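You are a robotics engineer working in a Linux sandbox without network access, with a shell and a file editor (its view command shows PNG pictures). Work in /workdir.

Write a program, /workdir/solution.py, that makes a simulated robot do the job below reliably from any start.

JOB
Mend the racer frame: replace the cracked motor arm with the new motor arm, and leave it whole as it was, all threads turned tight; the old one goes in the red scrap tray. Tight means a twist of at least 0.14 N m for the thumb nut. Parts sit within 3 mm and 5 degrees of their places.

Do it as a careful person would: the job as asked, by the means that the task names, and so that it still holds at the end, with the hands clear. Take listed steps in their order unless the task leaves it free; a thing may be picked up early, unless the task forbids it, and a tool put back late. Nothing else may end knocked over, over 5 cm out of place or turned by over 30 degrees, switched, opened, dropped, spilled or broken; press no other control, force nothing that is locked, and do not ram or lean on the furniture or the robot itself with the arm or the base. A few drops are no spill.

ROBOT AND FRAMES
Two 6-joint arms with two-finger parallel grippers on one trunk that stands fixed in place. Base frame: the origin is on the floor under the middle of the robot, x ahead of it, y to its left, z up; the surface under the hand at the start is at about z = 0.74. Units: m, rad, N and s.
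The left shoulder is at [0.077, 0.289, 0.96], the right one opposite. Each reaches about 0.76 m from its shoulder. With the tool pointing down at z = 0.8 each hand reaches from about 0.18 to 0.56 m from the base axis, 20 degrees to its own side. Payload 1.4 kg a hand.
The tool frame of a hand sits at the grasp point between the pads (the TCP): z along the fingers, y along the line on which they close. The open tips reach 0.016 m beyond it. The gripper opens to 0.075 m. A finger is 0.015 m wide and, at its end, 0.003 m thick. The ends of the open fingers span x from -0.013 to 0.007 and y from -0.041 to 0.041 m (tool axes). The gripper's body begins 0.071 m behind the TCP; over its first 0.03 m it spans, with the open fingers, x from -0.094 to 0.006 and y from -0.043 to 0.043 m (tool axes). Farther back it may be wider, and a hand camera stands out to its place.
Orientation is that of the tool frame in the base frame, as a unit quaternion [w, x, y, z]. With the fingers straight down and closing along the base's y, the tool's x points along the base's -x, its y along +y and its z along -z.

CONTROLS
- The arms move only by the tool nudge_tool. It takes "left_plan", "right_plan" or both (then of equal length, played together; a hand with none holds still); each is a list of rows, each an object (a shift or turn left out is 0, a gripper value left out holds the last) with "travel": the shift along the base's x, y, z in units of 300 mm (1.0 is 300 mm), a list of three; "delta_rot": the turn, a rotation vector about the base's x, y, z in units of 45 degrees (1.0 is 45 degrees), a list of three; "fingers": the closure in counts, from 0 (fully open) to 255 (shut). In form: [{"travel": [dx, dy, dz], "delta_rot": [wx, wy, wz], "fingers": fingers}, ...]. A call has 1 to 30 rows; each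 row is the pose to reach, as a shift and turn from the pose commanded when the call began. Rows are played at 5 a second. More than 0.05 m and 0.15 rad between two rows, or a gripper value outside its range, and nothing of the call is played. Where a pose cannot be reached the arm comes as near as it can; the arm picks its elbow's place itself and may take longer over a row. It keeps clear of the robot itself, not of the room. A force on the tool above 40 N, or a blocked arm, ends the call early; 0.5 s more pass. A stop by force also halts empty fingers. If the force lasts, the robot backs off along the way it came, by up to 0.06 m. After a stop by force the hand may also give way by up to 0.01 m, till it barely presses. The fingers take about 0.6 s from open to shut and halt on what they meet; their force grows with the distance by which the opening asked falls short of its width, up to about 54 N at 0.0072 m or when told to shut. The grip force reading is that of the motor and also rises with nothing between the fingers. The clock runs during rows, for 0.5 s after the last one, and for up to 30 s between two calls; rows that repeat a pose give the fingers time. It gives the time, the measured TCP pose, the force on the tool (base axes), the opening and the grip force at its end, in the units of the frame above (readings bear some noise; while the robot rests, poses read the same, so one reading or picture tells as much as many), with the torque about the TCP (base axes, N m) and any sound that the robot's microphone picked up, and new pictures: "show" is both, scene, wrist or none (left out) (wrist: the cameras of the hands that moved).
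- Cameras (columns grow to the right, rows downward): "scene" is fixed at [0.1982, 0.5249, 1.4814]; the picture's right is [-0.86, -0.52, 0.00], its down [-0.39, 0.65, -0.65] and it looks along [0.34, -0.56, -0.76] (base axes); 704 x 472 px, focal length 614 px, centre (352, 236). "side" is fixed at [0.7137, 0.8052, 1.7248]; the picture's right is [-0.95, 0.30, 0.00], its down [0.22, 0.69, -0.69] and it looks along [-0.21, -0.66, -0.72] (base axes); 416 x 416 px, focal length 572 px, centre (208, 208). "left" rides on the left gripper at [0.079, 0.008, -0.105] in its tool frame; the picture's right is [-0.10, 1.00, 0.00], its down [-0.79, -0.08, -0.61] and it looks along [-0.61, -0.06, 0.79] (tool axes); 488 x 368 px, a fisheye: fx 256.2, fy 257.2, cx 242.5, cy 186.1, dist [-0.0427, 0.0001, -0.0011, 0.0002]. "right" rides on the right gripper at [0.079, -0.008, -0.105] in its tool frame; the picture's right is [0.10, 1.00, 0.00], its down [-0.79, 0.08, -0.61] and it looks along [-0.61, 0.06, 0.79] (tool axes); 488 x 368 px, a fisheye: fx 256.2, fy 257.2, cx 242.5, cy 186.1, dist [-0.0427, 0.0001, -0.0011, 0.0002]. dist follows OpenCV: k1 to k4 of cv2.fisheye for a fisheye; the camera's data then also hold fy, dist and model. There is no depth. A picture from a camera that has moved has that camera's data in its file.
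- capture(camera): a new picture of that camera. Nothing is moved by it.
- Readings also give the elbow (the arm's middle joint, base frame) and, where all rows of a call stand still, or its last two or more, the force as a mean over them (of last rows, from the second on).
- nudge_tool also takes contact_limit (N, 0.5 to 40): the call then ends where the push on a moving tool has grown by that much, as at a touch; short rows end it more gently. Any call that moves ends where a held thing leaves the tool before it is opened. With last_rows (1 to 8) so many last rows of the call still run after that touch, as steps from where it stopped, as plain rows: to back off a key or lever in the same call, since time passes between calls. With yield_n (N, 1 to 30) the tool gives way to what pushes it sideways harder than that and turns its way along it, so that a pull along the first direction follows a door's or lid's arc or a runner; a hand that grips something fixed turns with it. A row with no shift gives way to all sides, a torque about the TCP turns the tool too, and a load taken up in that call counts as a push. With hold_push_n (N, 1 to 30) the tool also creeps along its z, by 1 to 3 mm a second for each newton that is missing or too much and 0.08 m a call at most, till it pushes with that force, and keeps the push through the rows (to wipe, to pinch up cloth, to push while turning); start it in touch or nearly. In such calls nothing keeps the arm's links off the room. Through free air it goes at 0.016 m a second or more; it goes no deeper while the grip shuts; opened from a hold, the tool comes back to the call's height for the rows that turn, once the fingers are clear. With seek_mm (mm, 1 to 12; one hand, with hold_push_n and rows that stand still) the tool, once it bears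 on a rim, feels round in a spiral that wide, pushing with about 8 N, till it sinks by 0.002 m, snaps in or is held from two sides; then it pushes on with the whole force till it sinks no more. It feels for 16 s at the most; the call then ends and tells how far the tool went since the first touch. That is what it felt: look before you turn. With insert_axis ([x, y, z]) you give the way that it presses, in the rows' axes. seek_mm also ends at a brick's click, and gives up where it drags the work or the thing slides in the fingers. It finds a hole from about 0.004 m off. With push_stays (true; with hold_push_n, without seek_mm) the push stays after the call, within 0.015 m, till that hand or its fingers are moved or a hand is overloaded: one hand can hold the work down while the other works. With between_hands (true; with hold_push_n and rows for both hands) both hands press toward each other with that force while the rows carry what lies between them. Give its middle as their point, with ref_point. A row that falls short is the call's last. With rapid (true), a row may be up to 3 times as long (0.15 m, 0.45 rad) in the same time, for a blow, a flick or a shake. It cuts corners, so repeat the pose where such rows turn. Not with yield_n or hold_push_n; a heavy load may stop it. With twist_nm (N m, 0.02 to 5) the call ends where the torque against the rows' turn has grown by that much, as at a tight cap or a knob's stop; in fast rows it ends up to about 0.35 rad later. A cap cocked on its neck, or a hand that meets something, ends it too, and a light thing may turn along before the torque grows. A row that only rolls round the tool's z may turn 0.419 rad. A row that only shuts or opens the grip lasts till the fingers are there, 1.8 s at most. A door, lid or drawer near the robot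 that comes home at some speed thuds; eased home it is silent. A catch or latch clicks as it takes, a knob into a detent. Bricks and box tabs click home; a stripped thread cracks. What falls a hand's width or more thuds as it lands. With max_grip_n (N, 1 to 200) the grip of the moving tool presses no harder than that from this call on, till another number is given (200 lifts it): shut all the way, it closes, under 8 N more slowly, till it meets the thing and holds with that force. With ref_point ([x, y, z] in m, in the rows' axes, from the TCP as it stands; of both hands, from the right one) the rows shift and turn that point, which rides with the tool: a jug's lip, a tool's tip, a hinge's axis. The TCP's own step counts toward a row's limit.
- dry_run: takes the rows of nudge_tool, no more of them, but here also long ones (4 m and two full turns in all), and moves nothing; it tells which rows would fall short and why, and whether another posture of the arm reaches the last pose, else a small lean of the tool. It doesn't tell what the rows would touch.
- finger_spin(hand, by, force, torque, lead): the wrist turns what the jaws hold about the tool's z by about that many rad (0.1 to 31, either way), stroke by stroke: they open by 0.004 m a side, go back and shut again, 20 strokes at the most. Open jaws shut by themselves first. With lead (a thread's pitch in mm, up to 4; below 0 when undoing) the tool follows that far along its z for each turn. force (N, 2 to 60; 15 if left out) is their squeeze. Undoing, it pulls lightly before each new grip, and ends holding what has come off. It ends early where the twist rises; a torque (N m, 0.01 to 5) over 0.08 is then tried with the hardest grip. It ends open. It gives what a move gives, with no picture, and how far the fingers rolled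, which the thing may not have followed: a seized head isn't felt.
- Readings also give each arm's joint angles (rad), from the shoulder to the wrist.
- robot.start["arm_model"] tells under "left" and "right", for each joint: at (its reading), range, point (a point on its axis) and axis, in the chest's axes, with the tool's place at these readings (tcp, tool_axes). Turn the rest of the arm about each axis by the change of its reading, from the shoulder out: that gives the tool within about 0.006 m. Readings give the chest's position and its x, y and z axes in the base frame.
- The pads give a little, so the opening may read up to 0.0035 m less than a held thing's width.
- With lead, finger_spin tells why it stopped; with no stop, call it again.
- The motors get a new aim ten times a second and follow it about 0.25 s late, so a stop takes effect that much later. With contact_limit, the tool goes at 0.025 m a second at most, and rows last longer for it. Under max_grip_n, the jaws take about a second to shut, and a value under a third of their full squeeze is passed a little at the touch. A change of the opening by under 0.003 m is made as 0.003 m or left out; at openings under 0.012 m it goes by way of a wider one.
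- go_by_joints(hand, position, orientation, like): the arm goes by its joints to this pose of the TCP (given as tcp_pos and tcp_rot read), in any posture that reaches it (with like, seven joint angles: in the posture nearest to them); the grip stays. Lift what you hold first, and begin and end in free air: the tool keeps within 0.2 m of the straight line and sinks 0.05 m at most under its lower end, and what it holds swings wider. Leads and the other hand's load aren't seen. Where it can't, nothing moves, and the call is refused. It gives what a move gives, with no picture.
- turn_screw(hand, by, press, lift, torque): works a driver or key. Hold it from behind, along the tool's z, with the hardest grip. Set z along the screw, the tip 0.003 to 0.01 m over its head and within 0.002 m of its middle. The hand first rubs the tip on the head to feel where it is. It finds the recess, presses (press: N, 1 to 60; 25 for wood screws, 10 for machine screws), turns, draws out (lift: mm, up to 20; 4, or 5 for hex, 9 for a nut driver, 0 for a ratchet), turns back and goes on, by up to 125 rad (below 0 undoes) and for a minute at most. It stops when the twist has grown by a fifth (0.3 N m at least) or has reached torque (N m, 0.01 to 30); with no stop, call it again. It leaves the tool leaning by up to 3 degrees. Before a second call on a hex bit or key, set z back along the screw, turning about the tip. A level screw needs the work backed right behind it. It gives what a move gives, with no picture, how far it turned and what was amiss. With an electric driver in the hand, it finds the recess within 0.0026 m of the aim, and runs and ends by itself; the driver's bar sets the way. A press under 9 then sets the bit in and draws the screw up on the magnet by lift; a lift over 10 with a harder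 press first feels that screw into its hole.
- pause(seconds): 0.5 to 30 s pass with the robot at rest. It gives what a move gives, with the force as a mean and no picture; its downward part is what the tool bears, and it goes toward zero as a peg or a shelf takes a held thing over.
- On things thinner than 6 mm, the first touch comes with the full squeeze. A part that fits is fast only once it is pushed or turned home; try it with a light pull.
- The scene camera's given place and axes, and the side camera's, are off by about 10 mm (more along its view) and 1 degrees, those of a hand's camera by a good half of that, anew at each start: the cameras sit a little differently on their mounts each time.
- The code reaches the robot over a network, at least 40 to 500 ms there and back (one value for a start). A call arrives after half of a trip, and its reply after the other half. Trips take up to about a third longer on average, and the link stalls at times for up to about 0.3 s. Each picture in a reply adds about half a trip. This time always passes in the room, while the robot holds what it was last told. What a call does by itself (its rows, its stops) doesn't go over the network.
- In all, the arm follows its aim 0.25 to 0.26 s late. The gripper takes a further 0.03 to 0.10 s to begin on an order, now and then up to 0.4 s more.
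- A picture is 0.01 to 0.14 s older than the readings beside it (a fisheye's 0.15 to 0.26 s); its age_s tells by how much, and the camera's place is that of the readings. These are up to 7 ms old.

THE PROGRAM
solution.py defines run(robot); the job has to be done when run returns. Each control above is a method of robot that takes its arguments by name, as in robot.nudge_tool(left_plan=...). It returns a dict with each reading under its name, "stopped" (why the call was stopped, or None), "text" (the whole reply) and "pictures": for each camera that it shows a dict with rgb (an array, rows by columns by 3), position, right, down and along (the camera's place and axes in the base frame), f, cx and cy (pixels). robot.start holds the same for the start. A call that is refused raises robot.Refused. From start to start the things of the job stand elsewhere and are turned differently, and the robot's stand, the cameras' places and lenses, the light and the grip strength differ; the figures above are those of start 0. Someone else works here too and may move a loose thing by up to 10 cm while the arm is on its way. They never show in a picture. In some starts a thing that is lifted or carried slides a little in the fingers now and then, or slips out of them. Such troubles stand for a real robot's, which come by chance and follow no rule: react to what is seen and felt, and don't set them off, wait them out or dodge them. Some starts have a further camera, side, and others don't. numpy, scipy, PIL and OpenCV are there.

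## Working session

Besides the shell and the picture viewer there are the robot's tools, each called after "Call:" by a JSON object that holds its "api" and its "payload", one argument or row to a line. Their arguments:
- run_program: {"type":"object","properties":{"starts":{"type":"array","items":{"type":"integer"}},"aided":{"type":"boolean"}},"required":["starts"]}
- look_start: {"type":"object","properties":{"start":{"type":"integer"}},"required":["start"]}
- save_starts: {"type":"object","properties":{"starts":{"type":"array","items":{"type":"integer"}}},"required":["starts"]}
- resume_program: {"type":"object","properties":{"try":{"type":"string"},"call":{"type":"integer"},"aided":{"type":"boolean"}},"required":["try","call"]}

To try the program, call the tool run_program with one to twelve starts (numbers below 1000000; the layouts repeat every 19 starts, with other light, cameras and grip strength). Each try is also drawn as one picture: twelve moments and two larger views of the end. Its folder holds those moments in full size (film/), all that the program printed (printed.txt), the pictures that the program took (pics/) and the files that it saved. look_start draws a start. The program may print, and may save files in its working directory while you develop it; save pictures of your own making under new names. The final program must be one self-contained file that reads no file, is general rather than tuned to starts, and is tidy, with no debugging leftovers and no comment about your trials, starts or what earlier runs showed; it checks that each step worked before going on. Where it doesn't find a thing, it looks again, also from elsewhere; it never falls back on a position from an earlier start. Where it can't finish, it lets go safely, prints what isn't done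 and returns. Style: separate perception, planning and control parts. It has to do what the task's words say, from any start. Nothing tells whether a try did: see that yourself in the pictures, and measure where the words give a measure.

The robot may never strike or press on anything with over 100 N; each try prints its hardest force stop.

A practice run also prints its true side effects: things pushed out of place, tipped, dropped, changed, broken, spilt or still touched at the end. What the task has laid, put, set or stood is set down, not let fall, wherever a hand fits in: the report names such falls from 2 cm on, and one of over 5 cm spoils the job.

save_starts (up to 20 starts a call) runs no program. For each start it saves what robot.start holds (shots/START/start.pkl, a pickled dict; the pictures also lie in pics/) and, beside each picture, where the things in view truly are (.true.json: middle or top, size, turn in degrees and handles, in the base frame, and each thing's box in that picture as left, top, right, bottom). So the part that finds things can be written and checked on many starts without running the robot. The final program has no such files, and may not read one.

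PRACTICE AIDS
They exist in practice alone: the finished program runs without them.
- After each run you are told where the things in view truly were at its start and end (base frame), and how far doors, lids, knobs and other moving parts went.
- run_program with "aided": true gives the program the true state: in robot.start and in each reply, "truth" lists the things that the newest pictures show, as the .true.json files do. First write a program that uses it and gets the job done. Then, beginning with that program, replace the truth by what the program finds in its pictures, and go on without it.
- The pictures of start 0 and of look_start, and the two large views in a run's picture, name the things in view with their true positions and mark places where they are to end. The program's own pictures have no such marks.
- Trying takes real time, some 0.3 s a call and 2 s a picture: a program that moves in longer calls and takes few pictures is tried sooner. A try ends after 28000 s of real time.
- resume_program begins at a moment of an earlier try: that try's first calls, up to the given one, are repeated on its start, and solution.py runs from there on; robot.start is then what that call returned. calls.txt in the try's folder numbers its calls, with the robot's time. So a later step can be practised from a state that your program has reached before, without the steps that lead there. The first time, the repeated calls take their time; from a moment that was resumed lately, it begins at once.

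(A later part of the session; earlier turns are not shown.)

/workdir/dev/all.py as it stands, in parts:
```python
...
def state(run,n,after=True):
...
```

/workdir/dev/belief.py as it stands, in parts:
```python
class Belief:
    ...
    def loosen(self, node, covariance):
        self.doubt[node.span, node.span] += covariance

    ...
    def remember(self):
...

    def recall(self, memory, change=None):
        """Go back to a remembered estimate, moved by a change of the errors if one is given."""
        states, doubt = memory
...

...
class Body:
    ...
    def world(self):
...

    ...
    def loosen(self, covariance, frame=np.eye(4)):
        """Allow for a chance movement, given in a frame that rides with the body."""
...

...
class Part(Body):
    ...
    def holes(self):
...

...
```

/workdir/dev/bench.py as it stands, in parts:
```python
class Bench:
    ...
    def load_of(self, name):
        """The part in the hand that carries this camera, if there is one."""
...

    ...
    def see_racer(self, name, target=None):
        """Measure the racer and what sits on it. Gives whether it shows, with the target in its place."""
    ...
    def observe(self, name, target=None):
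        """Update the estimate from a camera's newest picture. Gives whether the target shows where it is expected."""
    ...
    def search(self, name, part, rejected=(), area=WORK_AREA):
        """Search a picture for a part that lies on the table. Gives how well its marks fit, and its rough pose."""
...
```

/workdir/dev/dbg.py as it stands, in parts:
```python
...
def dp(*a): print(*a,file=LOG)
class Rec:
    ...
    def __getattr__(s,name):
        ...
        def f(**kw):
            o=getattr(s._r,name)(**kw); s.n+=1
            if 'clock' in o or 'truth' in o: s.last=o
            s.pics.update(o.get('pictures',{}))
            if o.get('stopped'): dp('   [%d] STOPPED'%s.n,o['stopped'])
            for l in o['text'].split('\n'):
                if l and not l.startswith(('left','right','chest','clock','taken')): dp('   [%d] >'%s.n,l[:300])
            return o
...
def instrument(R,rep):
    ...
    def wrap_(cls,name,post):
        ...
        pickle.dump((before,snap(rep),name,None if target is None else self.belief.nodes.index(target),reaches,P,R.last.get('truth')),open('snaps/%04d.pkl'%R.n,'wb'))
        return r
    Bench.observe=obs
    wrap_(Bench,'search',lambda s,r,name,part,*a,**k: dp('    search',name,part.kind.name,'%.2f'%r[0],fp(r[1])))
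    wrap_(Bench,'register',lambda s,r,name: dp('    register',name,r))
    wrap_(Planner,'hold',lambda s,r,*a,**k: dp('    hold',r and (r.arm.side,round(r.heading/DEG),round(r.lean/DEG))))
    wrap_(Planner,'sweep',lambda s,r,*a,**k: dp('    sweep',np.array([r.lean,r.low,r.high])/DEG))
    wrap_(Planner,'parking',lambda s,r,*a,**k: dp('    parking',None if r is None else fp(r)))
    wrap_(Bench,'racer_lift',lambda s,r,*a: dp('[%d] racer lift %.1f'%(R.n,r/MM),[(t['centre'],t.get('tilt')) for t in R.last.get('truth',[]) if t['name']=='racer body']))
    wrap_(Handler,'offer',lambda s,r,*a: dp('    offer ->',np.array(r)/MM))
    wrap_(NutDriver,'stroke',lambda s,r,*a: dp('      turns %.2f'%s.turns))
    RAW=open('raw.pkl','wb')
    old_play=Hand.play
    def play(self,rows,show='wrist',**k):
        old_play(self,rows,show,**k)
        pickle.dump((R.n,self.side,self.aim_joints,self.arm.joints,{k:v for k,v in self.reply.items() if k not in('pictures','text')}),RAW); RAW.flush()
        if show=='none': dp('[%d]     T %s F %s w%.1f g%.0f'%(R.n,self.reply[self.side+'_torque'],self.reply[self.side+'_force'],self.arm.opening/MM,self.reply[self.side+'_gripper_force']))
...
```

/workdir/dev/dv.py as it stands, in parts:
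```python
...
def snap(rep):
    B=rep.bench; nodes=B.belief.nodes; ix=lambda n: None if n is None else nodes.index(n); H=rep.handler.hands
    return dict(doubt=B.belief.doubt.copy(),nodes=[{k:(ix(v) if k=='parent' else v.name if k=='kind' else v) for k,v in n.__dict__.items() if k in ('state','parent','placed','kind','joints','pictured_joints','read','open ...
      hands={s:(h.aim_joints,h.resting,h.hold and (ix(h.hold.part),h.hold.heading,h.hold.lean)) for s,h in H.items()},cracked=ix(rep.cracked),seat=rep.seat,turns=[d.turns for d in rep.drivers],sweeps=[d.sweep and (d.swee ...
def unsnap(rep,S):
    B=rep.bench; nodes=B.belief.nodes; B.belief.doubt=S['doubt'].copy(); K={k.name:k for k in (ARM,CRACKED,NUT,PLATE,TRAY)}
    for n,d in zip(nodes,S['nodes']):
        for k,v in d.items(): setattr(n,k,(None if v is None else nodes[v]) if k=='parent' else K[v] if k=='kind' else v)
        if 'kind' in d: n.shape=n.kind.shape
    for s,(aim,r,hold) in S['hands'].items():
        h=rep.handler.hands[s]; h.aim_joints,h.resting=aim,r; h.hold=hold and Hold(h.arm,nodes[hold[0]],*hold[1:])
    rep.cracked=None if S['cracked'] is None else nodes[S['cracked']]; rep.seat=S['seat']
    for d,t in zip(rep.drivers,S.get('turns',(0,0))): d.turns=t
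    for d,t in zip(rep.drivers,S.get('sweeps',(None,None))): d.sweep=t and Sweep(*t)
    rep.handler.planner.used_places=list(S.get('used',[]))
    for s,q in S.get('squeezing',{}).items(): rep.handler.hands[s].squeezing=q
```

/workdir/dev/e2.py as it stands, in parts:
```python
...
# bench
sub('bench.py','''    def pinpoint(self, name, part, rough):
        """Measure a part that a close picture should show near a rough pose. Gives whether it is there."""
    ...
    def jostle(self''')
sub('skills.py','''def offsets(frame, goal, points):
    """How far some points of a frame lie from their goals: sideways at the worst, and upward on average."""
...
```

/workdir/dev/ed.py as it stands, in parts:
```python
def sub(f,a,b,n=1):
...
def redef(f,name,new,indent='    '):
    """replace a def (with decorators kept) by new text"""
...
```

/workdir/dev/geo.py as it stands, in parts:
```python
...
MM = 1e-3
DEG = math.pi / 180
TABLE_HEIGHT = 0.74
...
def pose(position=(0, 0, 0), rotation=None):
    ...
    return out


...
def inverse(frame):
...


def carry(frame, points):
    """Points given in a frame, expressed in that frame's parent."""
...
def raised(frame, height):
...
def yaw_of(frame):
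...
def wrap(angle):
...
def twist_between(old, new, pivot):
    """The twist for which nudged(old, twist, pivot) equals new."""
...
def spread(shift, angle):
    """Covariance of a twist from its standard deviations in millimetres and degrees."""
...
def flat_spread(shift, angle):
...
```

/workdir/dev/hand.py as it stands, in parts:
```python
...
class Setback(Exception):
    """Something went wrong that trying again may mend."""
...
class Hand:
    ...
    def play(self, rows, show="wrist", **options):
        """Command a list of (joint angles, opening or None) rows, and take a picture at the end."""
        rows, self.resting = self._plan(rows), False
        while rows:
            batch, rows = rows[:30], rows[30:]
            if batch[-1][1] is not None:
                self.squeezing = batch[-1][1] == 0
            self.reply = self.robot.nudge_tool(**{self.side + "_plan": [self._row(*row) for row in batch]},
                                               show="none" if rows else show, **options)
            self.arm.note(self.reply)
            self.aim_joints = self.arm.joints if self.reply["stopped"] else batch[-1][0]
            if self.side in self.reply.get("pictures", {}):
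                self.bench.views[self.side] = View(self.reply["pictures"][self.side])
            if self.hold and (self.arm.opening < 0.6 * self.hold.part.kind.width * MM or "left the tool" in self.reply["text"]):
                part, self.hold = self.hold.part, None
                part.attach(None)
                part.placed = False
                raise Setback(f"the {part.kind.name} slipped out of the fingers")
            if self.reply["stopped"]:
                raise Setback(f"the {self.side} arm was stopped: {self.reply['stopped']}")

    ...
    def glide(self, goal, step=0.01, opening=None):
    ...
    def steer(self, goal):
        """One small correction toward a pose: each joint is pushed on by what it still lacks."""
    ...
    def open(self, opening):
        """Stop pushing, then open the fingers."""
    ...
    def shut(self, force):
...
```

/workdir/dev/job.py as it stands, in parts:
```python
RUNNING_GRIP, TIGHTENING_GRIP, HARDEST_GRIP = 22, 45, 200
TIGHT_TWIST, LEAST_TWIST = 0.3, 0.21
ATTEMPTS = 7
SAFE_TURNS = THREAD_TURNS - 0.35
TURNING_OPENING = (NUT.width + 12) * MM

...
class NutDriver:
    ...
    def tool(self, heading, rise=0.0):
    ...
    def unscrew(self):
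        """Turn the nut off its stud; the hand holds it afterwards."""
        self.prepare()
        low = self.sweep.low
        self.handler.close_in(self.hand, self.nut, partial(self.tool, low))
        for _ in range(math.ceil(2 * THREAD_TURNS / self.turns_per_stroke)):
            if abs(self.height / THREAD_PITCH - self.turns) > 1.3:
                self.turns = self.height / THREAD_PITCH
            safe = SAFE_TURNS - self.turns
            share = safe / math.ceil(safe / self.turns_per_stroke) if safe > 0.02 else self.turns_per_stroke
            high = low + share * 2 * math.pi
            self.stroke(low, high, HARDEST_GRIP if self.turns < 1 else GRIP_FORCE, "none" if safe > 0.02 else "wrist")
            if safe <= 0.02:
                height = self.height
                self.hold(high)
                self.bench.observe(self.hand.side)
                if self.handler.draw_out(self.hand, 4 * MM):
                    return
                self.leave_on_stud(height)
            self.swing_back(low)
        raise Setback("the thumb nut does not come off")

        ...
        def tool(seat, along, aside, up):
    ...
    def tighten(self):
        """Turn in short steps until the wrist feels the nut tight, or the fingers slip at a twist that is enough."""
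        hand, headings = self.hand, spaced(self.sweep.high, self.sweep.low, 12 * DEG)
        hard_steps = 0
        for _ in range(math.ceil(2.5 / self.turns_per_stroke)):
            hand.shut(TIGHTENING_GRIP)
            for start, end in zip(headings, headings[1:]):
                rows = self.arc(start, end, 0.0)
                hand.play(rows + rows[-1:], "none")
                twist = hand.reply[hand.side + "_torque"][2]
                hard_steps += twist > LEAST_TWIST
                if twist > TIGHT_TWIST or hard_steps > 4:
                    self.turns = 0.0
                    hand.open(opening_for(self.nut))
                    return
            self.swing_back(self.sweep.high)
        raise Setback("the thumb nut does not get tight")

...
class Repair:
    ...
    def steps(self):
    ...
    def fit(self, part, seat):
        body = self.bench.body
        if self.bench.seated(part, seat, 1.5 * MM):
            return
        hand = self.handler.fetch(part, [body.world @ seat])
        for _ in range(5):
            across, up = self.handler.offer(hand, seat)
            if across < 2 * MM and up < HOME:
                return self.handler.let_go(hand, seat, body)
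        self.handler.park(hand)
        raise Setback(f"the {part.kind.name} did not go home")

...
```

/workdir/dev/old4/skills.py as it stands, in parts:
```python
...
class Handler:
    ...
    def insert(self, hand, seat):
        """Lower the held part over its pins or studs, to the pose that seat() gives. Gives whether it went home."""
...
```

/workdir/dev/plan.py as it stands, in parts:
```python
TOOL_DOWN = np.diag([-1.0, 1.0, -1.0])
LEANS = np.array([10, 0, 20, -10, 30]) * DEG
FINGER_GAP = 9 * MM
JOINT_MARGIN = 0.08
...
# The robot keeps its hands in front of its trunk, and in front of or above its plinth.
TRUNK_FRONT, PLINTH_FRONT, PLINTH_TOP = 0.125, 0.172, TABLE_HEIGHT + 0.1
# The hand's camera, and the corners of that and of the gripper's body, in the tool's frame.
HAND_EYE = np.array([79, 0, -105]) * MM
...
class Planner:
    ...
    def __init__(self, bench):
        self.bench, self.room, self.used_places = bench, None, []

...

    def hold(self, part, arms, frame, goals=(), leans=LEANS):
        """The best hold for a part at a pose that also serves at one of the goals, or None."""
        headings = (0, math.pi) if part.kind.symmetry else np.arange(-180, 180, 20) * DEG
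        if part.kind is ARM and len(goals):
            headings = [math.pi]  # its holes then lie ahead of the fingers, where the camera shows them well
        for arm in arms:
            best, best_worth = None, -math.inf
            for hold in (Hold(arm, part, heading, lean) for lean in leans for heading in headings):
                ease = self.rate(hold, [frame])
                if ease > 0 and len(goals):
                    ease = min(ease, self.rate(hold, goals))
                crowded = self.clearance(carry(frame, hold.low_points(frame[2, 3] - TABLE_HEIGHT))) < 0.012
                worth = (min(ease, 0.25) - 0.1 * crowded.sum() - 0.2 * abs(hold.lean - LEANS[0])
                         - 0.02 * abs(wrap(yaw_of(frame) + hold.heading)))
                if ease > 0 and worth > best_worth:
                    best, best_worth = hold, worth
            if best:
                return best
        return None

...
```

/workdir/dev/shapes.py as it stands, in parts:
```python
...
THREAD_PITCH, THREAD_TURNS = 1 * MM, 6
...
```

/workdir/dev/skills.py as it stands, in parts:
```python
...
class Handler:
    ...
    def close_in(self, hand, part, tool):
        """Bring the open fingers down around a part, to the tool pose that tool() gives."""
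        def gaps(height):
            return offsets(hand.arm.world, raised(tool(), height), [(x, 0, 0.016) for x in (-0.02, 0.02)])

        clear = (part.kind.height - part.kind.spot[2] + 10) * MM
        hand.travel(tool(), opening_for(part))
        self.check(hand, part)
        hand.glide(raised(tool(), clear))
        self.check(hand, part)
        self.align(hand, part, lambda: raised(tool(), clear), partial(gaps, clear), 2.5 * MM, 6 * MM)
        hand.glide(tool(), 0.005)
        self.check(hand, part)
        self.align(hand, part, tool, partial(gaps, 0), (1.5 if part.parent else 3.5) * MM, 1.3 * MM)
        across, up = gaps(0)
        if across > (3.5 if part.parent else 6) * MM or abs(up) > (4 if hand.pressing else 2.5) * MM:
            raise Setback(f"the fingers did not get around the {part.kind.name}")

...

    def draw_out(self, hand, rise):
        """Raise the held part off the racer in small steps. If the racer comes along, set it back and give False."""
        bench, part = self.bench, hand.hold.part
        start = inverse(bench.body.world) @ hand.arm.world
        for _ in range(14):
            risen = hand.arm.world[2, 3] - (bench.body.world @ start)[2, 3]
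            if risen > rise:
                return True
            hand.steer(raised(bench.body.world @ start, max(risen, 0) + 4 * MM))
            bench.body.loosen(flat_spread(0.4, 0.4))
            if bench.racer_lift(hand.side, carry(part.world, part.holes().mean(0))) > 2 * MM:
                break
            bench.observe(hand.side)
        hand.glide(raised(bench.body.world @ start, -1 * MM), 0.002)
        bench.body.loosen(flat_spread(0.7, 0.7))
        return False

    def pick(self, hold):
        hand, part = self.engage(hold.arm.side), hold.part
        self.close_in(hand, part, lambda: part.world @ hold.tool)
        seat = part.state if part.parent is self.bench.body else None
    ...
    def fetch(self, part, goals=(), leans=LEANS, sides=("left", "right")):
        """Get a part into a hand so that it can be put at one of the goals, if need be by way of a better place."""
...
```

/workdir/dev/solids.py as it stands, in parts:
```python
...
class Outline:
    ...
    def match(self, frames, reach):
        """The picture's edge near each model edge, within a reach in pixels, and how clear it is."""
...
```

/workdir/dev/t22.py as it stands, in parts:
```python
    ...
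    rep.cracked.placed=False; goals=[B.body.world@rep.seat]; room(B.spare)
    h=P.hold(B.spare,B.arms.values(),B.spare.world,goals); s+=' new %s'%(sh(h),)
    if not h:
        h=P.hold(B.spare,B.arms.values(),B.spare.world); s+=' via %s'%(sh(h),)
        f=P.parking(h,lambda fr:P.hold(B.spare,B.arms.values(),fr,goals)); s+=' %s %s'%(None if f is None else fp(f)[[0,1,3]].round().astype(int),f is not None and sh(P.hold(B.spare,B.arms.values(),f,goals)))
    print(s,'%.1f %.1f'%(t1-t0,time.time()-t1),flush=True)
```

View /workdir/v/s.png

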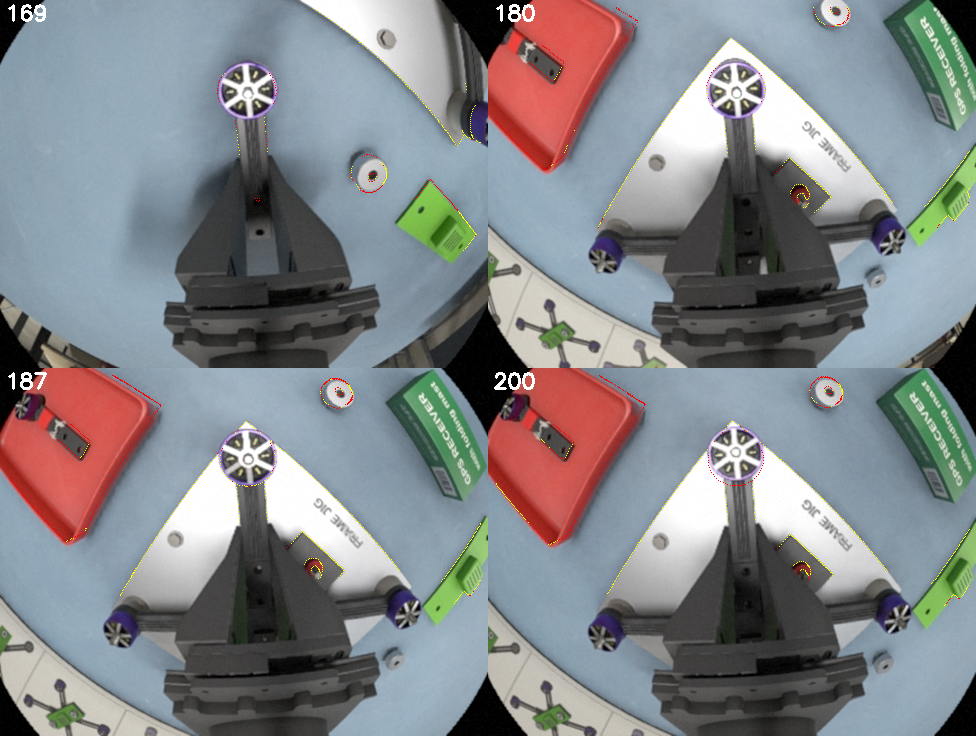

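```bash
cd /workdir/dev; cat ed.py; cat belief.py | sed -n 45,128p; cat shapes.py; sed -n 1,110p geo.py | grep -E "^def |^[A-Z_, ]+ =|^import|^from|\"\"\""
```

```text
def sub(f,a,b,n=1):
    s=open(f).read(); assert s.count(a)>=1,(f,a); assert n==0 or s.count(a)==1,(f,a,'not unique'); open(f,'w').write(s.replace(a,b))
def redef(f,name,new,indent='    '):
    """replace a def (with decorators kept) by new text"""
    import re
    L=open(f).read().split('\n'); i=[k for k,l in enumerate(L) if l.startswith(indent+'def '+name+'(')]; assert len(i)==1,(f,name,i); i=i[0]; j=i+1
    while j<len(L) and (not L[j].strip() or L[j].startswith(indent+' ')): j+=1
    while not L[j-1].strip(): j-=1
    L[i:j]=new.strip('\n').split('\n') if new.strip() else []
    if not new.strip() and not L[i].strip(): del L[i]
    open(f,'w').write('\n'.join(L))
        """Take in measured values that depend on the errors by this slope."""
        gain = self.gain(slope, np.diag(np.square(deviations)))
        self.recall(self.remember(), gain @ values)
        self.doubt -= gain @ slope @ self.doubt


class Body:
    """A part or a camera: a pose relative to its parent, or to the room if it has none."""

    range_slack = 0.0

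    def __init__(self, belief, shape=(), frame=None, parent=None, covariance=np.zeros((6, 6))):
        self.belief, self.shape, self.parent = belief, shape, parent
        self.placed = frame is not None
        self.state = frame if self.placed else np.eye(4)
        belief.enrol(self, covariance)

    @staticmethod
    def shifted(state, twist):
        return state @ pose(twist[:3], turn(twist[3:]))

    @property
    def world(self):
        return self.parent.world @ self.state if self.parent else self.state

    def slope(self):
        """The body's twist in the room for a unit change of each error."""
        own = self.belief.rows(self, adjoint(self.world))
        return own + self.parent.slope() if self.parent else own

    def slope_against(self, other):
        return adjoint(inverse(self.world)) @ (self.slope() - other.slope() if other else self.slope())

    def put(self, frame, covariance, parent=None):
        """Forget what was known of the pose, and assume this one."""
        self.belief.restate(self, self.belief.rows(self, np.zeros((6, 6))))
        self.belief.loosen(self, covariance)
        self.state, self.parent, self.placed = frame, parent, True

    def attach(self, parent):
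        """From now on the body moves with this parent."""
        self.belief.restate(self, self.slope_against(parent))
        self.state, self.parent = inverse(parent.world) @ self.world if parent else self.world, parent

    def loosen(self, covariance, frame=np.eye(4)):
        """Allow for a chance movement, given in a frame that rides with the body."""
        self.belief.loosen(self, adjoint(frame) @ covariance @ adjoint(frame).T)

    def bear_on(self, other, height, point, deviation):
        """Take in that a point of the body lies at this height in another body's frame."""
        relative = inverse(other.world) @ self.world
        slope = np.r_[relative[2, :3], np.cross(point, relative[2, :3])] @ self.slope_against(other)
        self.belief.impose(slope[None], [height - carry(relative, point)[2]], [deviation])


class Part(Body):
    """A body that can be picked up or moved."""

    def __init__(self, belief, kind):
        super().__init__(belief, kind.shape)
        self.kind, self.range_slack = kind, 8 * MM if kind is NUT else 0.0

    @staticmethod
    def along(places):
        return np.array([(x * MM, 0, 0) for x in places])

    def spine(self):
        return carry(self.world, self.along(self.kind.spine))

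    def holes(self):
        return self.along(self.kind.holes)

    def spot(self):
        return carry(self.world, np.array(self.kind.spot) * MM)

    def within(self, other, half_sizes):
        """Whether the part lies inside a rectangle about another body's middle."""
        return bool((np.abs(carry(inverse(other.world), self.spine())[:, :2]) < half_sizes).all())

    def jostle(self, shift, angle):
        """Allow for a chance movement on the level, in millimetres and degrees."""
        self.loosen(flat_spread(shift, angle), pose(self.holes().mean(0)))


MOTOR_AT, PINS_AT, STUDS_AT = 112, (18, 42), (-52, 52)
SEAT_YAWS = [(45 + 90 * k) * DEG for k in range(4)]
ARM_SEATS = [flat_pose(0, 0, 23 * MM, yaw) for yaw in SEAT_YAWS]
PLATE_SEAT = flat_pose(0, 0, 29 * MM)
NUT_SEATS = [flat_pose(x * MM, 0, 33 * MM) for x in STUDS_AT]
THREAD_PITCH, THREAD_TURNS = 1 * MM, 6
TRAY_FLOOR, TRAY_INSIDE = 4 * MM, np.array([88, 58]) * MM
JIG_FLOOR, JIG_OUTSIDE = 4 * MM, np.array([101, 101]) * MM

TABLE_SHAPE = [Block((-1500, 1500), (-1500, 1500), (-20, 0), "table")]
BACKDROP_SHAPE = [Solid(np.array([(x, y, z) for x in (-0.9, 0.9) for y in (-0.9, 0.9) for z in (0.3, 0.31)]), "metal")]
# The jig's sides mirror the table, so only its top face shows.
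JIG_SHAPE = [Block((-101.2, 101.2), (-101.2, 101.2), (3.9, 4), "metal"), Block((-36, 36), (-27, 27), (4, 20.5), "unknown"),
             *(Drum(MOTOR_AT * math.cos(yaw), MOTOR_AT * math.sin(yaw), 14.5, (4, 23), "unknown") for yaw in SEAT_YAWS)]
BODY_SHAPE = [Block((-65, 65), (-22, 22), (20.5, 23), "dark"),
              *(Block((0, 49), (-9, 9), (20.5, 23), "dark", yaw) for yaw in SEAT_YAWS),
              *(Drum(r * math.cos(yaw), r * math.sin(yaw), 1.45, (29, 29.1), "metal") for yaw in SEAT_YAWS for r in PINS_AT),
              *(Drum(x, 0, 5.9, (23, 28.9), "red") for x in STUDS_AT),
              *(Drum(x, 0, 2.4, (28.9, 39.2), "metal") for x in STUDS_AT)]
ARM_SHAPE = [Block((12, MOTOR_AT), (-8, 8), (0, 6), "dark", holes=[(r, 0, 2.9) for r in PINS_AT]),
             Drum(MOTOR_AT, 0, 15, (0, 6), "dark"), Drum(MOTOR_AT, 0, 13, (6, 9.3), "dark"),
             Drum(MOTOR_AT, 0, 14, (9.3, 20.3), "purple"), Drum(MOTOR_AT, 0, 12.5, (20.3, 23.5), "unknown"),
             Drum(MOTOR_AT, 0, 3, (23, 35), "unknown")]
CRACKED_SHAPE = ARM_SHAPE + [Block((47, 69), (-9, 9), (-1, 7), "unknown"), Block((69, 89.6), (-8.5, 8.5), (-0.5, 6.5), "red")]
PLATE_SHAPE = [Block((-65.2, 65.2), (-22, 22), (0, 3.3), "green", holes=[(x, 0, 3.55) for x in STUDS_AT]),
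               Block((-16, 16), (-15, 15), (3.3, 20), "green")]
NUT_SHAPE = [Drum(0, 0, 8, (0, 6.5), "unknown"), Drum(0, 0, 10.9, (6.5, 15.6), "shiny"),
             Drum(0, 0, 10.3, (15.6, 16.2), "shiny"), Drum(0, 0, 2.9, (16.1, 16.25), "black")]
TRAY_SHAPE = [Block((-94, 94), (-64.5, 64.5), (0, 3.5), "red"),
              *(Block(xs, (-64.5, 64.5), (0, 28), "red") for xs in ((-94, -88), (88, 94))),
              *(Block((-94, 94), ys, (0, 28), "red") for ys in ((-64.5, -58), (58, 64.5)))]

# Cuts through a finger in the tool's frame, in millimetres: z, near x, far x, thickness.
FINGER_CUTS = [(16, 5.5, -5.3, 2.6), (5, 6, -15.5, 4.1), (-12, 6, -27.6, 7.1), (-46, 6, -64, 21.4)]


def finger_rings(opening, side, grow):
    return [np.array([(x, side * (opening / MM / 2 + y), z + grow) for x, y in
                      ((near + grow, -grow), (near + grow, thick + grow), (far - grow, 2.3), (far - grow, -grow))]) * MM
            for z, near, far, thick in FINGER_CUTS]


def finger_shapes(opening, exact=False):
    """Both fingers in the tool's frame: exact, or grown a little as a cover for what they hide."""
    solids = [Block((-96, 14), (-80, 80), (-80, -44), "unknown")]
    for side in (-1, 1):
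        rings = finger_rings(opening, side, 0.0 if exact else 0.8)
        for low, high in zip(rings, rings[1:]):
            lines = [(low[1], high[1]), (low[3], high[3])] + ([(low[0], low[1]), (low[0], low[3])] if low is rings[0] else [])
            solids.append(Solid(np.vstack([low, high]), "dark" if exact else "unknown", lines if exact else ()))
    return solids


def pairs(points):
    """Points with their mirror images across both level axes."""
    return sorted({(i * x, j * y, z) for x, y, z in points for i in (-1, 1) for j in (-1, 1)})


def ring(radius, z, count=8):
    return [tuple(point) for point in circle(0, 0, z, radius, count)[0]]


@dataclass(eq=False)
class Kind:
    """A kind of thing, in millimetres."""

    name: str
    shape: list
    marks: dict  # spots by which it is recognised from above, by the look they must have
    symmetry: int = 1  # how often it looks the same in a full turn; 0 if it is round
    spine: tuple = (0,)  # places along its x axis that cover its footprint
    holes: tuple = (0,)  # places along its x axis that have to line up when it is fitted
    depth: float = 0  # how far it sinks over its pins or studs
    spot: tuple = (0, 0, 0)  # where the fingertips take it
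    width: float = 0  # its width there
    height: float = 0  # its height there


RACER_MARKS = {"green": pairs([(0, 0, 49), (30, 0, 33), (30, 14, 33), (45, 17, 33), (60, 17, 33)]),
               "purple": pairs([(79, 79, 39)]),
               "grey": pairs([(35, 35, 29), (0, 50, 6), (25, 80, 6), (85, 30, 6)]),
               "table": pairs([(0, 122, 0), (30, 122, 0), (122, 0, 0), (122, 30, 0)])}
ARM_MARKS = {"purple": [(MOTOR_AT, 0, 16)], "grey": [(x, 0, 5) for x in (26, 32, 52, 60, 68, 76)],
             "table": [(x, y, 0) for x in (15, 35, 55) for y in (-18, 18)] + [(0, 0, 0)]}
ARM = Kind("motor arm", ARM_SHAPE, ARM_MARKS, 1, (15, 50, 85, 115), PINS_AT, 6, (65, 0, 0), 16, 6)
CRACKED = Kind("cracked motor arm", CRACKED_SHAPE,
               {"purple": [(MOTOR_AT, 0, 16)], "grey": [(x, 0, 5) for x in (20, 26, 32, 38)], "red": [(75, 0, 6), (83, 0, 6)]},
               1, ARM.spine, PINS_AT, 6, (65, 0, 0), 16, 6)
PLATE = Kind("clamp plate", PLATE_SHAPE,
             {"green": pairs([(0, 0, 20), (35, 0, 4), (35, 16, 4), (60, 16, 4)]),
              "not green": pairs([(74, 0, 0), (74, 15, 0), (40, 31, 0), (60, 31, 0)])},
             2, (-55, -20, 20, 55), STUDS_AT, 10.5, (0, 0, 7), 30, 20)
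NUT = Kind("thumb nut", NUT_SHAPE, {"grey": ring(6.5, 16), "black": [(0, 0, 16)], "table": ring(26, 0)},
           0, spot=(0, 0, 4), width=21, height=16)
TRAY = Kind("scrap tray", TRAY_SHAPE,
            {"red": pairs([(0, 0, 4), (40, 20, 4), (90, 0, 28), (90, 40, 28), (0, 60, 28), (70, 60, 28)]),
             "not red": pairs([(106, 0, 14), (106, 45, 14), (0, 77, 14), (70, 77, 14)])}, 2)


import copy
import math
from dataclasses import dataclass
from functools import partial
import cv2
import numpy as np
from scipy.spatial import ConvexHull
from scipy.spatial.transform import Rotation
MM = 1e-3
DEG = math.pi / 180
TABLE_HEIGHT = 0.74
def turn(vector):
    """Rotation matrix of a rotation vector."""
def turn_of(matrix):
    """Rotation vector of a rotation matrix."""
def pose(position=(0, 0, 0), rotation=None):
def flat_pose(x, y, z, yaw=0.0):
def inverse(frame):
def carry(frame, points):
    """Points given in a frame, expressed in that frame's parent."""
def raised(frame, height):
def yaw_of(frame):
def tilt_of(frame):
def levelled(frame, height):
def wrap(angle):
def unit(vectors):
def ramp(values, zero, one):
def nudged(frame, twist, pivot):
    """A frame shifted by twist[:3] and turned by twist[3:] about a pivot, all in its parent's axes."""
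def twist_between(old, new, pivot):
    """The twist for which nudged(old, twist, pivot) equals new."""
def offsets(frame, goal, points):
    """How far some points of a frame lie from their goals: sideways at the worst, and upward on average."""
def adjoint(frame):
    """Matrix that expresses a twist about a frame's origin, in its axes, as one of its parent."""
def spread(shift, angle):
    """Covariance of a twist from its standard deviations in millimetres and degrees."""
def flat_spread(shift, angle):
```

```bash
cd /workdir/dev; mkdir -p old7; cp *.py old7/; cat > t60.py <<'E'
exec(open('/workdir/dev/all.py').read())
import re
for run in sys.argv[1:]:
    L=open(glob.glob(f'/workdir/runs/{run}*')[0]+'/dbg.txt').read().split('\n')
    for i,l in enumerate(L):
        if '-- draw_out' not in l: continue
        n0=int(re.match(r'\[(\d+)',l).group(1))
        if not os.path.exists(glob.glob(f'/workdir/runs/{run}*')[0]+'/snaps/%04d.pkl'%n0): continue
        rep,B,name,*_=state(run,n0); part=B.load_of(name); A=B.arms[name]
        h=lambda: carry(inverse(B.body.world)@part.world,part.holes().mean(0))[2]
        bottom=h(); z0=A.read[2,3]; s='%s %d %s:'%(run[-2:],n0,part.kind.name[:5])
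        for m in L[i+1:]:
            if '--' in m or '====' in m: break
            if 'racer lift' not in m: continue
            n=int(re.match(r'\[(\d+)',m).group(1))
            try: rep,B,name,*_=state(run,n,False)
            except FileNotFoundError: continue
            B.body.loosen(spread((0.7, 0.7, 2.5), (1.5, 1.5, 0.7))); seen=B.see_racer(name)
            s+=' %.1f/%.1f/%s'%((A.read[2,3]-z0)/MM,(h()-bottom)/MM,re.search(r'lift (\S+)',m).group(1))
        print(s,flush=True)
E
python3 t60.py 019_start64 019_start65 019_start74 019_start57 019_start59 019_start70 019_start73 | cut -c1-230
```

```text
64 29 thumb: 6.9/7.3/-0.7
64 105 thumb: 1.5/0.4/0.3 3.8/1.6/1.6 3.9/2.0/1.4 4.6/2.4/1.7
65 40 thumb: 4.3/4.7/-0.2
65 108 thumb: 1.6/0.8/0.1 2.0/1.0/0.4 3.0/1.5/0.6 2.9/1.6/0.5 3.0/1.7/0.5 3.1/1.8/0.5 3.4/1.9/0.5 4.3/2.6/0.8 6.0/3.4/1.3
74 40 thumb: 1.4/1.7/-0.7 4.5/4.8/-0.7
74 93 thumb: 2.4/1.0/0.6 2.9/1.1/0.4 2.8/1.0/0.3 2.8/1.0/0.3 3.0/1.1/0.3 3.5/1.3/0.4 4.1/1.9/0.3 6.8/3.4/1.7
57 39 thumb: 0.9/0.7/-0.3 1.7/1.5/-0.4 5.1/4.8/-0.2
57 99 thumb: 1.5/0.8/0.6 1.8/0.4/-0.1
57 105 thumb: 8.8/8.2/-0.2
57 119 clamp: 4.8/4.8/-0.3 1.1/1.1/-0.4 2.5/2.1/-0.4 2.8/2.3/-0.3 7.7/7.1/-0.3 10.4/9.6/-0.3 14.5/13.8/-0.1
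57 141 crack: 4.5/3.4/-0.3 3.2/2.3/-0.1 3.4/2.4/0.1 4.0/2.8/-0.1 5.7/4.0/0.1 14.1/13.3/-0.1
59 39 thumb: 1.8/0.8/0.2 1.8/0.8/0.2 2.3/1.4/0.1 4.9/4.0/0.3
59 95 thumb: 3.3/2.5/-0.2 3.2/2.2/-0.0 4.2/2.9/-0.1 3.9/2.5/0.0 5.2/3.8/-0.0 8.3/7.4/0.0
59 114 clamp: 1.4/1.3/0.0 1.7/2.5/0.0 2.2/1.7/0.1 4.2/2.8/0.1 5.5/4.5/0.1 11.9/11.0/0.2 17.3/16.0/0.4
59 139 crack: 1.2/0.4/-0.2 1.5/0.5/-0.2 1.9/0.5/-0.2 2.2/0.6/-0.6 3.9/2.1/-0.5 11.5/10.0/-0.6
70 39 thumb: 0.4/0.7/-0.9 0.9/0.9/-0.8 1.5/1.0/-0.2 4.7/4.1/-0.0
70 110 thumb: 4.3/1.8/1.0 1.0/0.2/-0.4 1.2/0.4/-0.3 1.4/0.4/-0.2 2.5/0.6/-0.0 2.8/1.1/0.0 4.5/1.8/1.1
70 125 thumb: 3.8/3.3/-0.4 1.0/0.3/-0.4 5.7/5.4/-0.4
70 143 clamp: 1.3/1.2/-0.4 3.0/2.7/-0.3 3.3/2.9/-0.2 5.0/4.6/-0.2 6.4/5.9/-0.2 8.6/8.2/-0.2 15.7/12.6/0.1
70 166 crack: 1.3/0.4/-0.5 1.4/0.5/-0.4 1.4/0.5/-0.6 1.7/0.4/-0.3 3.1/1.1/-0.1 5.2/3.2/-0.4 11.3/8.0/-0.7
73 33 thumb: 1.5/1.5/-0.2 2.3/2.0/-0.1 3.9/3.5/-0.1 6.9/6.2/-0.0
73 88 thumb: 3.7/1.4/1.5 4.2/1.7/1.2 4.3/1.8/1.1 4.5/2.0/1.0 4.9/2.1/0.7 4.9/2.3/0.7
73 100 thumb: 5.1/5.0/-0.3
73 114 clamp: 2.1/1.7/0.2 2.6/1.8/0.3 2.4/1.6/0.0 3.6/2.6/0.2 8.6/7.3/0.1 8.9/8.2/0.1 12.9/11.9/0.2
73 136 crack: 0.5/-0.4/0.3 0.7/-0.4/0.3 1.8/-0.1/0.4 2.8/1.4/0.1 3.2/2.0/-0.1 4.6/3.0/-0.1 13.0/12.4/-0.4
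```

```bash
cd /workdir/dev; python3 - <<'E'
s=open('t60.py').read()
s=s.replace("B.body.loosen(spread((0.7, 0.7, 2.5), (1.5, 1.5, 0.7))); seen=B.see_racer(name)",
"""local=carry(inverse(B.body.world),carry(part.world,part.holes().mean(0))); B.body.loosen(spread((0.7, 0.7, 2.5), (1.5, 1.5, 0.7)))
            for p in B.fitted:
                if p.parent is B.body: p.loosen(spread(0.2,(1,4,0.3)),pose(p.holes().mean(0)))
            seen=B.see_racer(name); lift=carry(B.body.state,local)[2]-local[2]""")
s=s.replace("""s+=' %.1f/%.1f/%s'%((A.read[2,3]-z0)/MM,(h()-bottom)/MM,re.search(r'lift (\\S+)',m).group(1))""","""s+=' %.1f/%.1f/%.1f'%((A.read[2,3]-z0)/MM,(h()-bottom)/MM,lift/MM)""")
open('t60.py','w').write(s)
E
python3 t60.py 019_start64 019_start65 019_start74 019_start57 019_start59 019_start70 019_start73 | cut -c1-230
```

```text
64 29 thumb: 6.9/6.7/-0.2
64 105 thumb: 1.5/-0.2/0.9 3.8/-1.2/4.4 3.9/-1.1/4.5 4.6/-1.2/5.3
65 40 thumb: 4.3/5.0/-0.4
65 108 thumb: 1.6/0.5/0.4 2.0/0.5/0.9 3.0/0.6/1.4 2.9/0.7/1.5 3.0/0.7/1.6 3.1/0.6/1.6 3.4/0.7/1.7 4.3/0.7/2.7 6.0/0.7/4.0
74 40 thumb: 1.4/1.4/-0.4 4.5/4.5/-0.5
74 93 thumb: 2.4/-0.2/1.8 2.9/-0.2/1.7 2.8/-0.2/1.5 2.8/-0.1/1.5 3.0/-0.1/1.5 3.5/0.2/1.5 4.1/0.8/1.5 6.8/1.0/4.1
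57 39 thumb: 0.9/1.3/-0.9 1.7/1.8/-0.8 5.1/5.0/-0.4
57 99 thumb: 1.5/-0.1/1.4 1.8/-0.1/0.5
57 105 thumb: 8.8/8.0/0.0
57 119 clamp: 4.8/4.6/-0.2 1.1/1.1/-0.4 2.5/2.1/-0.4 2.8/2.3/-0.3 7.7/7.0/-0.3 10.4/9.5/-0.2 14.5/13.7/-0.1
57 141 crack: 4.5/3.3/-0.1 3.2/2.1/0.1 3.4/2.2/0.3 4.0/2.6/0.0 5.7/3.9/0.2 14.1/13.1/0.2
59 39 thumb: 1.8/0.8/0.1 1.8/0.7/0.3 2.3/1.3/0.1 4.9/3.9/0.3
59 95 thumb: 3.3/2.0/0.4 3.2/1.7/0.4 4.2/2.6/0.3 3.9/2.2/0.4 5.2/3.4/0.4 8.3/7.0/0.4
59 114 clamp: 1.4/1.1/0.2 1.7/2.3/0.2 2.2/1.5/0.3 4.2/2.6/0.3 5.5/4.3/0.3 11.9/10.9/0.3 17.3/15.8/0.5
59 139 crack: 1.2/0.5/-0.3 1.5/0.6/-0.2 1.9/0.5/-0.2 2.2/0.5/-0.6 3.9/2.1/-0.5 11.5/9.7/-0.4
70 39 thumb: 0.4/1.0/-1.2 0.9/1.2/-1.1 1.5/1.3/-0.4 4.7/4.4/-0.3
70 110 thumb: 4.3/0.5/2.4 1.0/0.1/-0.3 1.2/-0.1/0.2 1.4/-0.1/0.4 2.5/-0.1/0.7 2.8/0.1/1.0 4.5/0.5/2.4
70 125 thumb: 3.8/3.4/-0.5 1.0/0.3/-0.4 5.7/5.4/-0.4
70 143 clamp: 1.3/1.2/-0.4 3.0/2.6/-0.2 3.3/2.9/-0.2 5.0/4.6/-0.1 6.4/5.9/-0.2 8.6/8.2/-0.2 15.7/12.5/0.1
70 166 crack: 1.3/0.5/-0.6 1.4/0.5/-0.3 1.4/0.4/-0.6 1.7/0.3/-0.3 3.1/0.7/0.3 5.2/2.9/-0.1 11.3/7.9/-0.6
73 33 thumb: 1.5/1.9/-0.6 2.3/2.3/-0.3 3.9/3.6/-0.2 6.9/6.4/-0.2
73 88 thumb: 3.7/-0.2/3.1 4.2/0.1/2.8 4.3/0.1/2.8 4.5/0.4/2.5 4.9/0.8/2.0 4.9/0.6/2.3
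73 100 thumb: 5.1/4.4/0.3
73 114 clamp: 2.1/1.7/0.2 2.6/1.7/0.4 2.4/1.5/0.2 3.6/2.5/0.3 8.6/7.2/0.3 8.9/8.1/0.2 12.9/11.8/0.4
73 136 crack: 0.5/-0.4/0.3 0.7/-0.4/0.4 1.8/-0.1/0.4 2.8/1.3/0.2 3.2/1.8/0.1 4.6/2.9/0.1 13.0/11.8/0.2
```

```bash
cd /workdir/dev; cat > /tmp/e.py <<'E'
import sys; sys.path.insert(0,'/workdir/dev')
from ed import *
redef('bench.py','racer_lift','''
    def height_on_racer(self, part):
        return carry(inverse(self.body.world) @ part.world, part.holes().mean(0))[2]

    def parting(self, name):
        """What a picture shows while a hand lifts a part off the racer: its height on the racer, and the racer's over the jig."""
        memory, part = self.belief.remember(), self.load_of(name)
        under = carry(inverse(self.body.world) @ part.world, part.holes().mean(0))
        self.body.loosen(spread((0.7, 0.7, 2.5), (1.5, 1.5, 0.7)))
        for arm in self.fitted:
            if arm.parent is self.body:
                arm.loosen(spread(0.2, (1, 4, 0.3)), pose(arm.holes().mean(0)))
        seen = self.see_racer(name)
        height, lift = self.height_on_racer(part), carry(self.body.state, under)[2] - under[2] if seen else math.inf
        self.belief.recall(memory)
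        return height, lift
''')
redef('skills.py','draw_out','''
    def draw_out(self, hand, rise):
        """Raise the held part off the racer in small steps. If the racer comes along, set it back and give False."""
        bench = self.bench
        start, bottom = inverse(bench.body.world) @ hand.arm.world, bench.height_on_racer(hand.hold.part)
        for _ in range(16):
            risen = hand.arm.world[2, 3] - (bench.body.world @ start)[2, 3]
            hand.steer(raised(bench.body.world @ start, max(risen, 0) + 4 * MM))
            bench.body.loosen(flat_spread(0.4, 0.4))
            height, lift = bench.parting(hand.side)
            if lift > 2 * MM:
                break
            if lift < 1 * MM:
                bench.observe(hand.side)
            if height > bottom + rise:
                return True
        hand.glide(raised(bench.body.world @ start, -1 * MM), 0.002)
        bench.body.loosen(flat_spread(0.7, 0.7))
        return False
''')
sub('dbg.py',"wrap_(Bench,'racer_lift',lambda s,r,*a: dp('[%d] racer lift %.1f'%(R.n,r/MM),","wrap_(Bench,'parting',lambda s,r,*a: dp('[%d] height %.1f racer lift %.1f'%(R.n,r[0]/MM,r[1]/MM),")
sub('job.py',"SAFE_TURNS = THREAD_TURNS - 0.35\n","")
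sub('job.py',"safe = SAFE_TURNS - self.turns","safe = THREAD_TURNS - self.turns_per_stroke / 2 - self.turns")
sub('job.py',"RUNNING_GRIP, TIGHTENING_GRIP, HARDEST_GRIP = 22, 45, 200","RUNNING_GRIP, HARDEST_GRIP = 22, 200")
sub('job.py',"hand.shut(TIGHTENING_GRIP)","hand.shut(HARDEST_GRIP)")
sub('job.py',"hand = self.handler.fetch(part, [body.world @ seat])","hand = self.handler.fetch(part, [body.world @ seat], FITTING_LEANS)")
sub('plan.py',"LEANS = np.array([10, 0, 20, -10, 30]) * DEG\n","LEANS, FITTING_LEANS = np.array([10, 0, 20, -10, 30]) * DEG, np.array([10, 0, 20]) * DEG\n")
sub('plan.py',"0.125, 0.172, TABLE_HEIGHT + 0.1\n","0.13, 0.18, TABLE_HEIGHT + 0.11\n")
sub('plan.py',"self.bench, self.room, self.used_places = bench, None, []","self.bench, self.room, self.used_places, self.failed_tools = bench, None, [], []")
sub('plan.py','''                worth = (min(ease, 0.25) - 0.1 * crowded.sum() - 0.2 * abs(hold.lean - LEANS[0])
                         - 0.02 * abs(wrap(yaw_of(frame) + hold.heading)))
                if ease > 0 and worth > best_worth:''','''                failures = self.failures(frame @ hold.tool)
                worth = (min(ease, 0.25) - 0.1 * crowded.sum() - 0.3 * failures - 0.2 * abs(hold.lean - LEANS[0])
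                         - 0.02 * abs(wrap(yaw_of(frame) + hold.heading)))
                if ease > 0 and worth > best_worth and not (len(goals) and failures > 1):''')
sub('plan.py','''    def hold(self, part, arms''','''    def failures(self, tool):
        """How often the fingers have failed to get to a pose like this one."""
        twists = [twist_between(tool, failed, tool[:3, 3]) for failed in self.failed_tools]
        return sum(np.linalg.norm(twist[:3]) < 0.02 and np.linalg.norm(twist[3:]) < 25 * DEG for twist in twists)

    def hold(self, part, arms''')
sub('skills.py','''            raise Setback(f"the fingers did not get around''','''            self.planner.failed_tools.append(tool())
            raise Setback(f"the fingers did not get around''')
sub('hand.py','''            self.aim_joints = self.arm.joints if self.reply["stopped"] else batch[-1][0]
''','''            cut_short = self.reply["stopped"] or "out of reach" in self.reply["text"]
            self.aim_joints = self.arm.joints if cut_short else batch[-1][0]
''')
sub('dbg.py',"if l and not l.startswith(('left','right','chest','clock','taken')):","if l and ('out of reach' in l or not l.startswith(('left','right','chest','clock','taken'))):")
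sub('dv.py',"used=list(rep.handler.planner.used_places))","used=list(rep.handler.planner.used_places),failed=list(rep.handler.planner.failed_tools))")
sub('dv.py',"rep.handler.planner.used_places=list(S.get('used',[]))","rep.handler.planner.used_places=list(S.get('used',[])); rep.handler.planner.failed_tools=list(S.get('failed',[]))")
s=open('t22.py').read().replace("B.spare.world,goals)","B.spare.world,goals,FITTING_LEANS)").replace("fr,goals)","fr,goals,FITTING_LEANS)").replace("f,goals)","f,goals,FITTING_LEANS)"); open('t22.py','w').write(s)
E
python3 /tmp/e.py && python3 t22.py | sed -E 's/ +/ /g'
```

```text
0 jig [538. 50.] new [444 330 -70]/-74.0 n[384 12 0](0, 10) n[384 144 0](0, 35) plate ('l', 0, 30) [372 -60 -30] crk ('r', 180, 20) new None via ('l', 0, 10) [240 -60 -30] ('r', 180, 20) 2.9 9.8
1 jig [479. 147.] new [369 429 -25]/-18.0 n[468 48 0](0, 10) n[336 144 0](0, 10) plate ('l', 0, 10) [528 300 0] crk ('r', 180, 30) new None via ('l', 0, 10) [288 96 -30] ('r', 180, 20) 2.9 1.6
2 jig [537. 148.] new [ 498 483 -135]/-127.0 n[516 288 0](0, 10) n[384 84 0](0, 30) plate ('l', 0, 20) [516 348 0] crk ('r', 180, 30) new ('l', 180, 10) 2.9 1.5
3 jig [487. 153.] new [ 543 408 -105]/-107.0 n[444 312 0](0, 10) n[336 120 0](0, 10) plate ('l', 0, 10) [324 300 0] crk ('r', 180, 30) new ('l', 180, 10) 2.7 1.5
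4 jig [538. 151.] new [594 375 170]/166.0 n[384 144 0](0, 10) n[528 312 0](0, 35) plate ('l', 0, 20) [408 312 0] crk ('r', 180, 30) new ('l', 180, 10) 2.8 1.5
5 jig [536. 147.] new [372 453 -5]/-8.0 n[528 300 0](0, 10) n[384 108 0](0, 30) plate ('l', 0, 20) [408 300 0] crk ('r', 180, 30) new None via ('l', 0, 10) [312 -36 30] ('l', 180, 0) 2.9 3.0
6 jig [477. 98.] new [525 312 105]/104.0 n[480 252 0](0, 10) n[324 36 0](0, 10) plate ('l', 0, 10) [360 252 0] crk ('r', 180, 20) new ('l', 180, 10) 2.8 1.5
7 jig [542. 52.] new [495 192 40]/44.0 n[396 24 0](0, 10) n[396 156 0](0, 35) plate ('l', 0, 30) [372 -60 -30] crk ('r', 180, 20) new None via ('l', 0, 10) [240 -60 -30] ('r', 180, 20) 2.9 11.4
8 jig [538. 52.] new [ 510 336 -155]/-145.0 n[528 204 0](0, 10) n[384 0 0](0, 35) plate ('l', 0, 30) [408 204 0] crk ('r', 180, 20) new None via ('l', 180, 10) [372 -60 150] ('r', 180, 20) 3.0 1.9
9 jig [490. 200.] new [354 396 -15]/-22.0 n[528 360 0](0, 10) n[336 144 0](0, 10) plate ('l', 0, 10) [312 84 -30] crk ('r', 180, 30) new None via ('l', 0, 10) [348 312 -90] ('l', 180, 10) 3.0 3.1
10 jig [487. 51.] new [228 222 75]/63.0 n[492 204 0](0, 10) n[336 0 0](0, 25) plate ('l', 0, 10) [372 204 0] crk ('r', 180, 10) new ('l', 180, 20) 2.8 1.5
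11 jig [534. 99.] new [ 471 411 -140]/-131.0 n[528 252 0](0, 10) n[384 60 0](0, 35) plate ('l', 0, 20) [408 252 0] crk ('r', 180, 30) new ('l', 180, 10) 2.8 1.5
12 jig [487. 100.] new [381 330 170]/179.0 n[468 252 0](0, 10) n[336 48 0](0, 15) plate ('l', 0, 10) [348 252 0] crk ('r', 180, 20) new ('l', 180, 10) 3.0 1.6
13 jig [540. 101.] new [486 528 -65]/-68.0 n[528 252 0](0, 10) n[384 36 0](0, 30) plate ('l', 0, 20) [408 252 0] crk ('r', 180, 30) new ('l', 180, 20) 3.0 1.5
14 jig [483. 200.] new [468 330 105]/116.0 n[528 360 0](0, 10) n[336 168 0](0, 10) plate ('l', 0, 10) [336 360 0] crk ('r', 180, 30) new ('l', 180, 10) 2.7 1.4
15 jig [484. 149.] new [468 405 -55]/-53.0 n[480 276 0](0, 10) n[420 300 0](0, 10) plate ('l', 0, 10) [336 132 -90] crk ('r', 180, 30) new None via ('l', 0, 10) [252 48 -30] ('r', 180, 20) 2.7 1.7
16 jig [484. 45.] new [ 570 321 -115]/-112.0 n[456 204 0](0, 10) n[336 24 0](0, 25) plate ('l', 0, 10) [336 204 0] crk ('r', 180, 10) new ('l', 180, 10) 2.8 1.5
17 jig [536. 102.] new [525 246 150]/148.0 n[384 48 0](0, 10) n[384 204 0](0, 35) plate ('l', 0, 20) [360 -12 -30] crk ('r', 180, 30) new ('l', 180, 10) 2.9 1.5
18 jig [488. 38.] new [ 612 405 -130]/-124.0 n[492 192 0](0, 10) n[420 192 0](0, 30) plate ('l', 0, 20) [492 252 0] crk ('r', 180, 10) new ('l', 180, 20) 2.9 1.5
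```

```bash
cd /workdir/dev; grep -h "hold (" ../runs/019_start57/dbg.txt | tr '\n' ' '; sed -i 's/np.array(\[10, 0, 20\]) \* DEG/np.array([10, 0, 20, 30]) * DEG/' plan.py; python3 t22.py | sed -E 's/ +/ /g; s/ n\[.*crk/ crk/' | grep -E "^(0|1|7|8|15|10|5|9) "
```

```text
    hold ('left', 0, 20)     hold ('right', 180, 20)     hold ('left', 0, 10)     hold ('left', 180, 20)     hold ('left', 180, 20)     hold ('left', 0, 20)     hold ('left', 80, 10)     hold ('left', 20, 35) 0 jig [538. 50.] new [444 330 -70]/-74.0 crk ('r', 180, 20) new None via ('l', 0, 10) [528 312 -90] ('l', 180, 30) 2.8 4.5
1 jig [479. 147.] new [369 429 -25]/-18.0 crk ('r', 180, 30) new None via ('l', 0, 10) [288 96 -30] ('r', 180, 20) 2.8 1.5
5 jig [536. 147.] new [372 453 -5]/-8.0 crk ('r', 180, 30) new None via ('l', 0, 10) [312 72 -30] ('r', 180, 30) 2.9 1.6
7 jig [542. 52.] new [495 192 40]/44.0 crk ('r', 180, 20) new None via ('l', 0, 10) [240 -60 -30] ('r', 180, 20) 2.8 14.2
8 jig [538. 52.] new [ 510 336 -155]/-145.0 crk ('r', 180, 20) new ('l', 180, 30) 2.7 1.5
9 jig [490. 200.] new [354 396 -15]/-22.0 crk ('r', 180, 30) new None via ('l', 0, 10) [348 312 -90] ('l', 180, 10) 2.8 3.6
10 jig [487. 51.] new [228 222 75]/63.0 crk ('r', 180, 10) new ('l', 180, 20) 2.8 1.5
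15 jig [484. 149.] new [468 405 -55]/-53.0 crk ('r', 180, 30) new None via ('l', 0, 10) [252 48 -30] ('r', 180, 20) 2.7 1.7
```

```bash
cd /workdir/runs; for f in $(grep -l "left the tool" */dbg.txt); do echo "== $f"; grep -B4 -A12 "STOPPED.*left the tool" $f | grep -E "true|STOPPED|-- (set_down|offer|park|draw|take)" | sed -E 's/ +/ /g; s/(ok|BAD) tip.*\| / /; s/err.*//; s/: the held thing.*//' | head -7; done
```

```text
== 016_start51/dbg.txt
[197] -- take_hold
[197]  motor true [511 445 17] y-68 t0 
[198]  motor true [509 444 27] y-68 t1 
[198] -- offer
 [199] STOPPED stopped in row 7 (left hand)
== 019_start58/dbg.txt
[218] -- take_hold
[218]  thumb true [475 307 8] y-131 t1 
[219]  thumb true [472 307 20] y-131 t1 
[219] -- offer
 [220] STOPPED stopped in row 6 (left hand)
== 019_start72/dbg.txt
[153] -- set_down
 [154] STOPPED stopped in row 4 (left hand)
```

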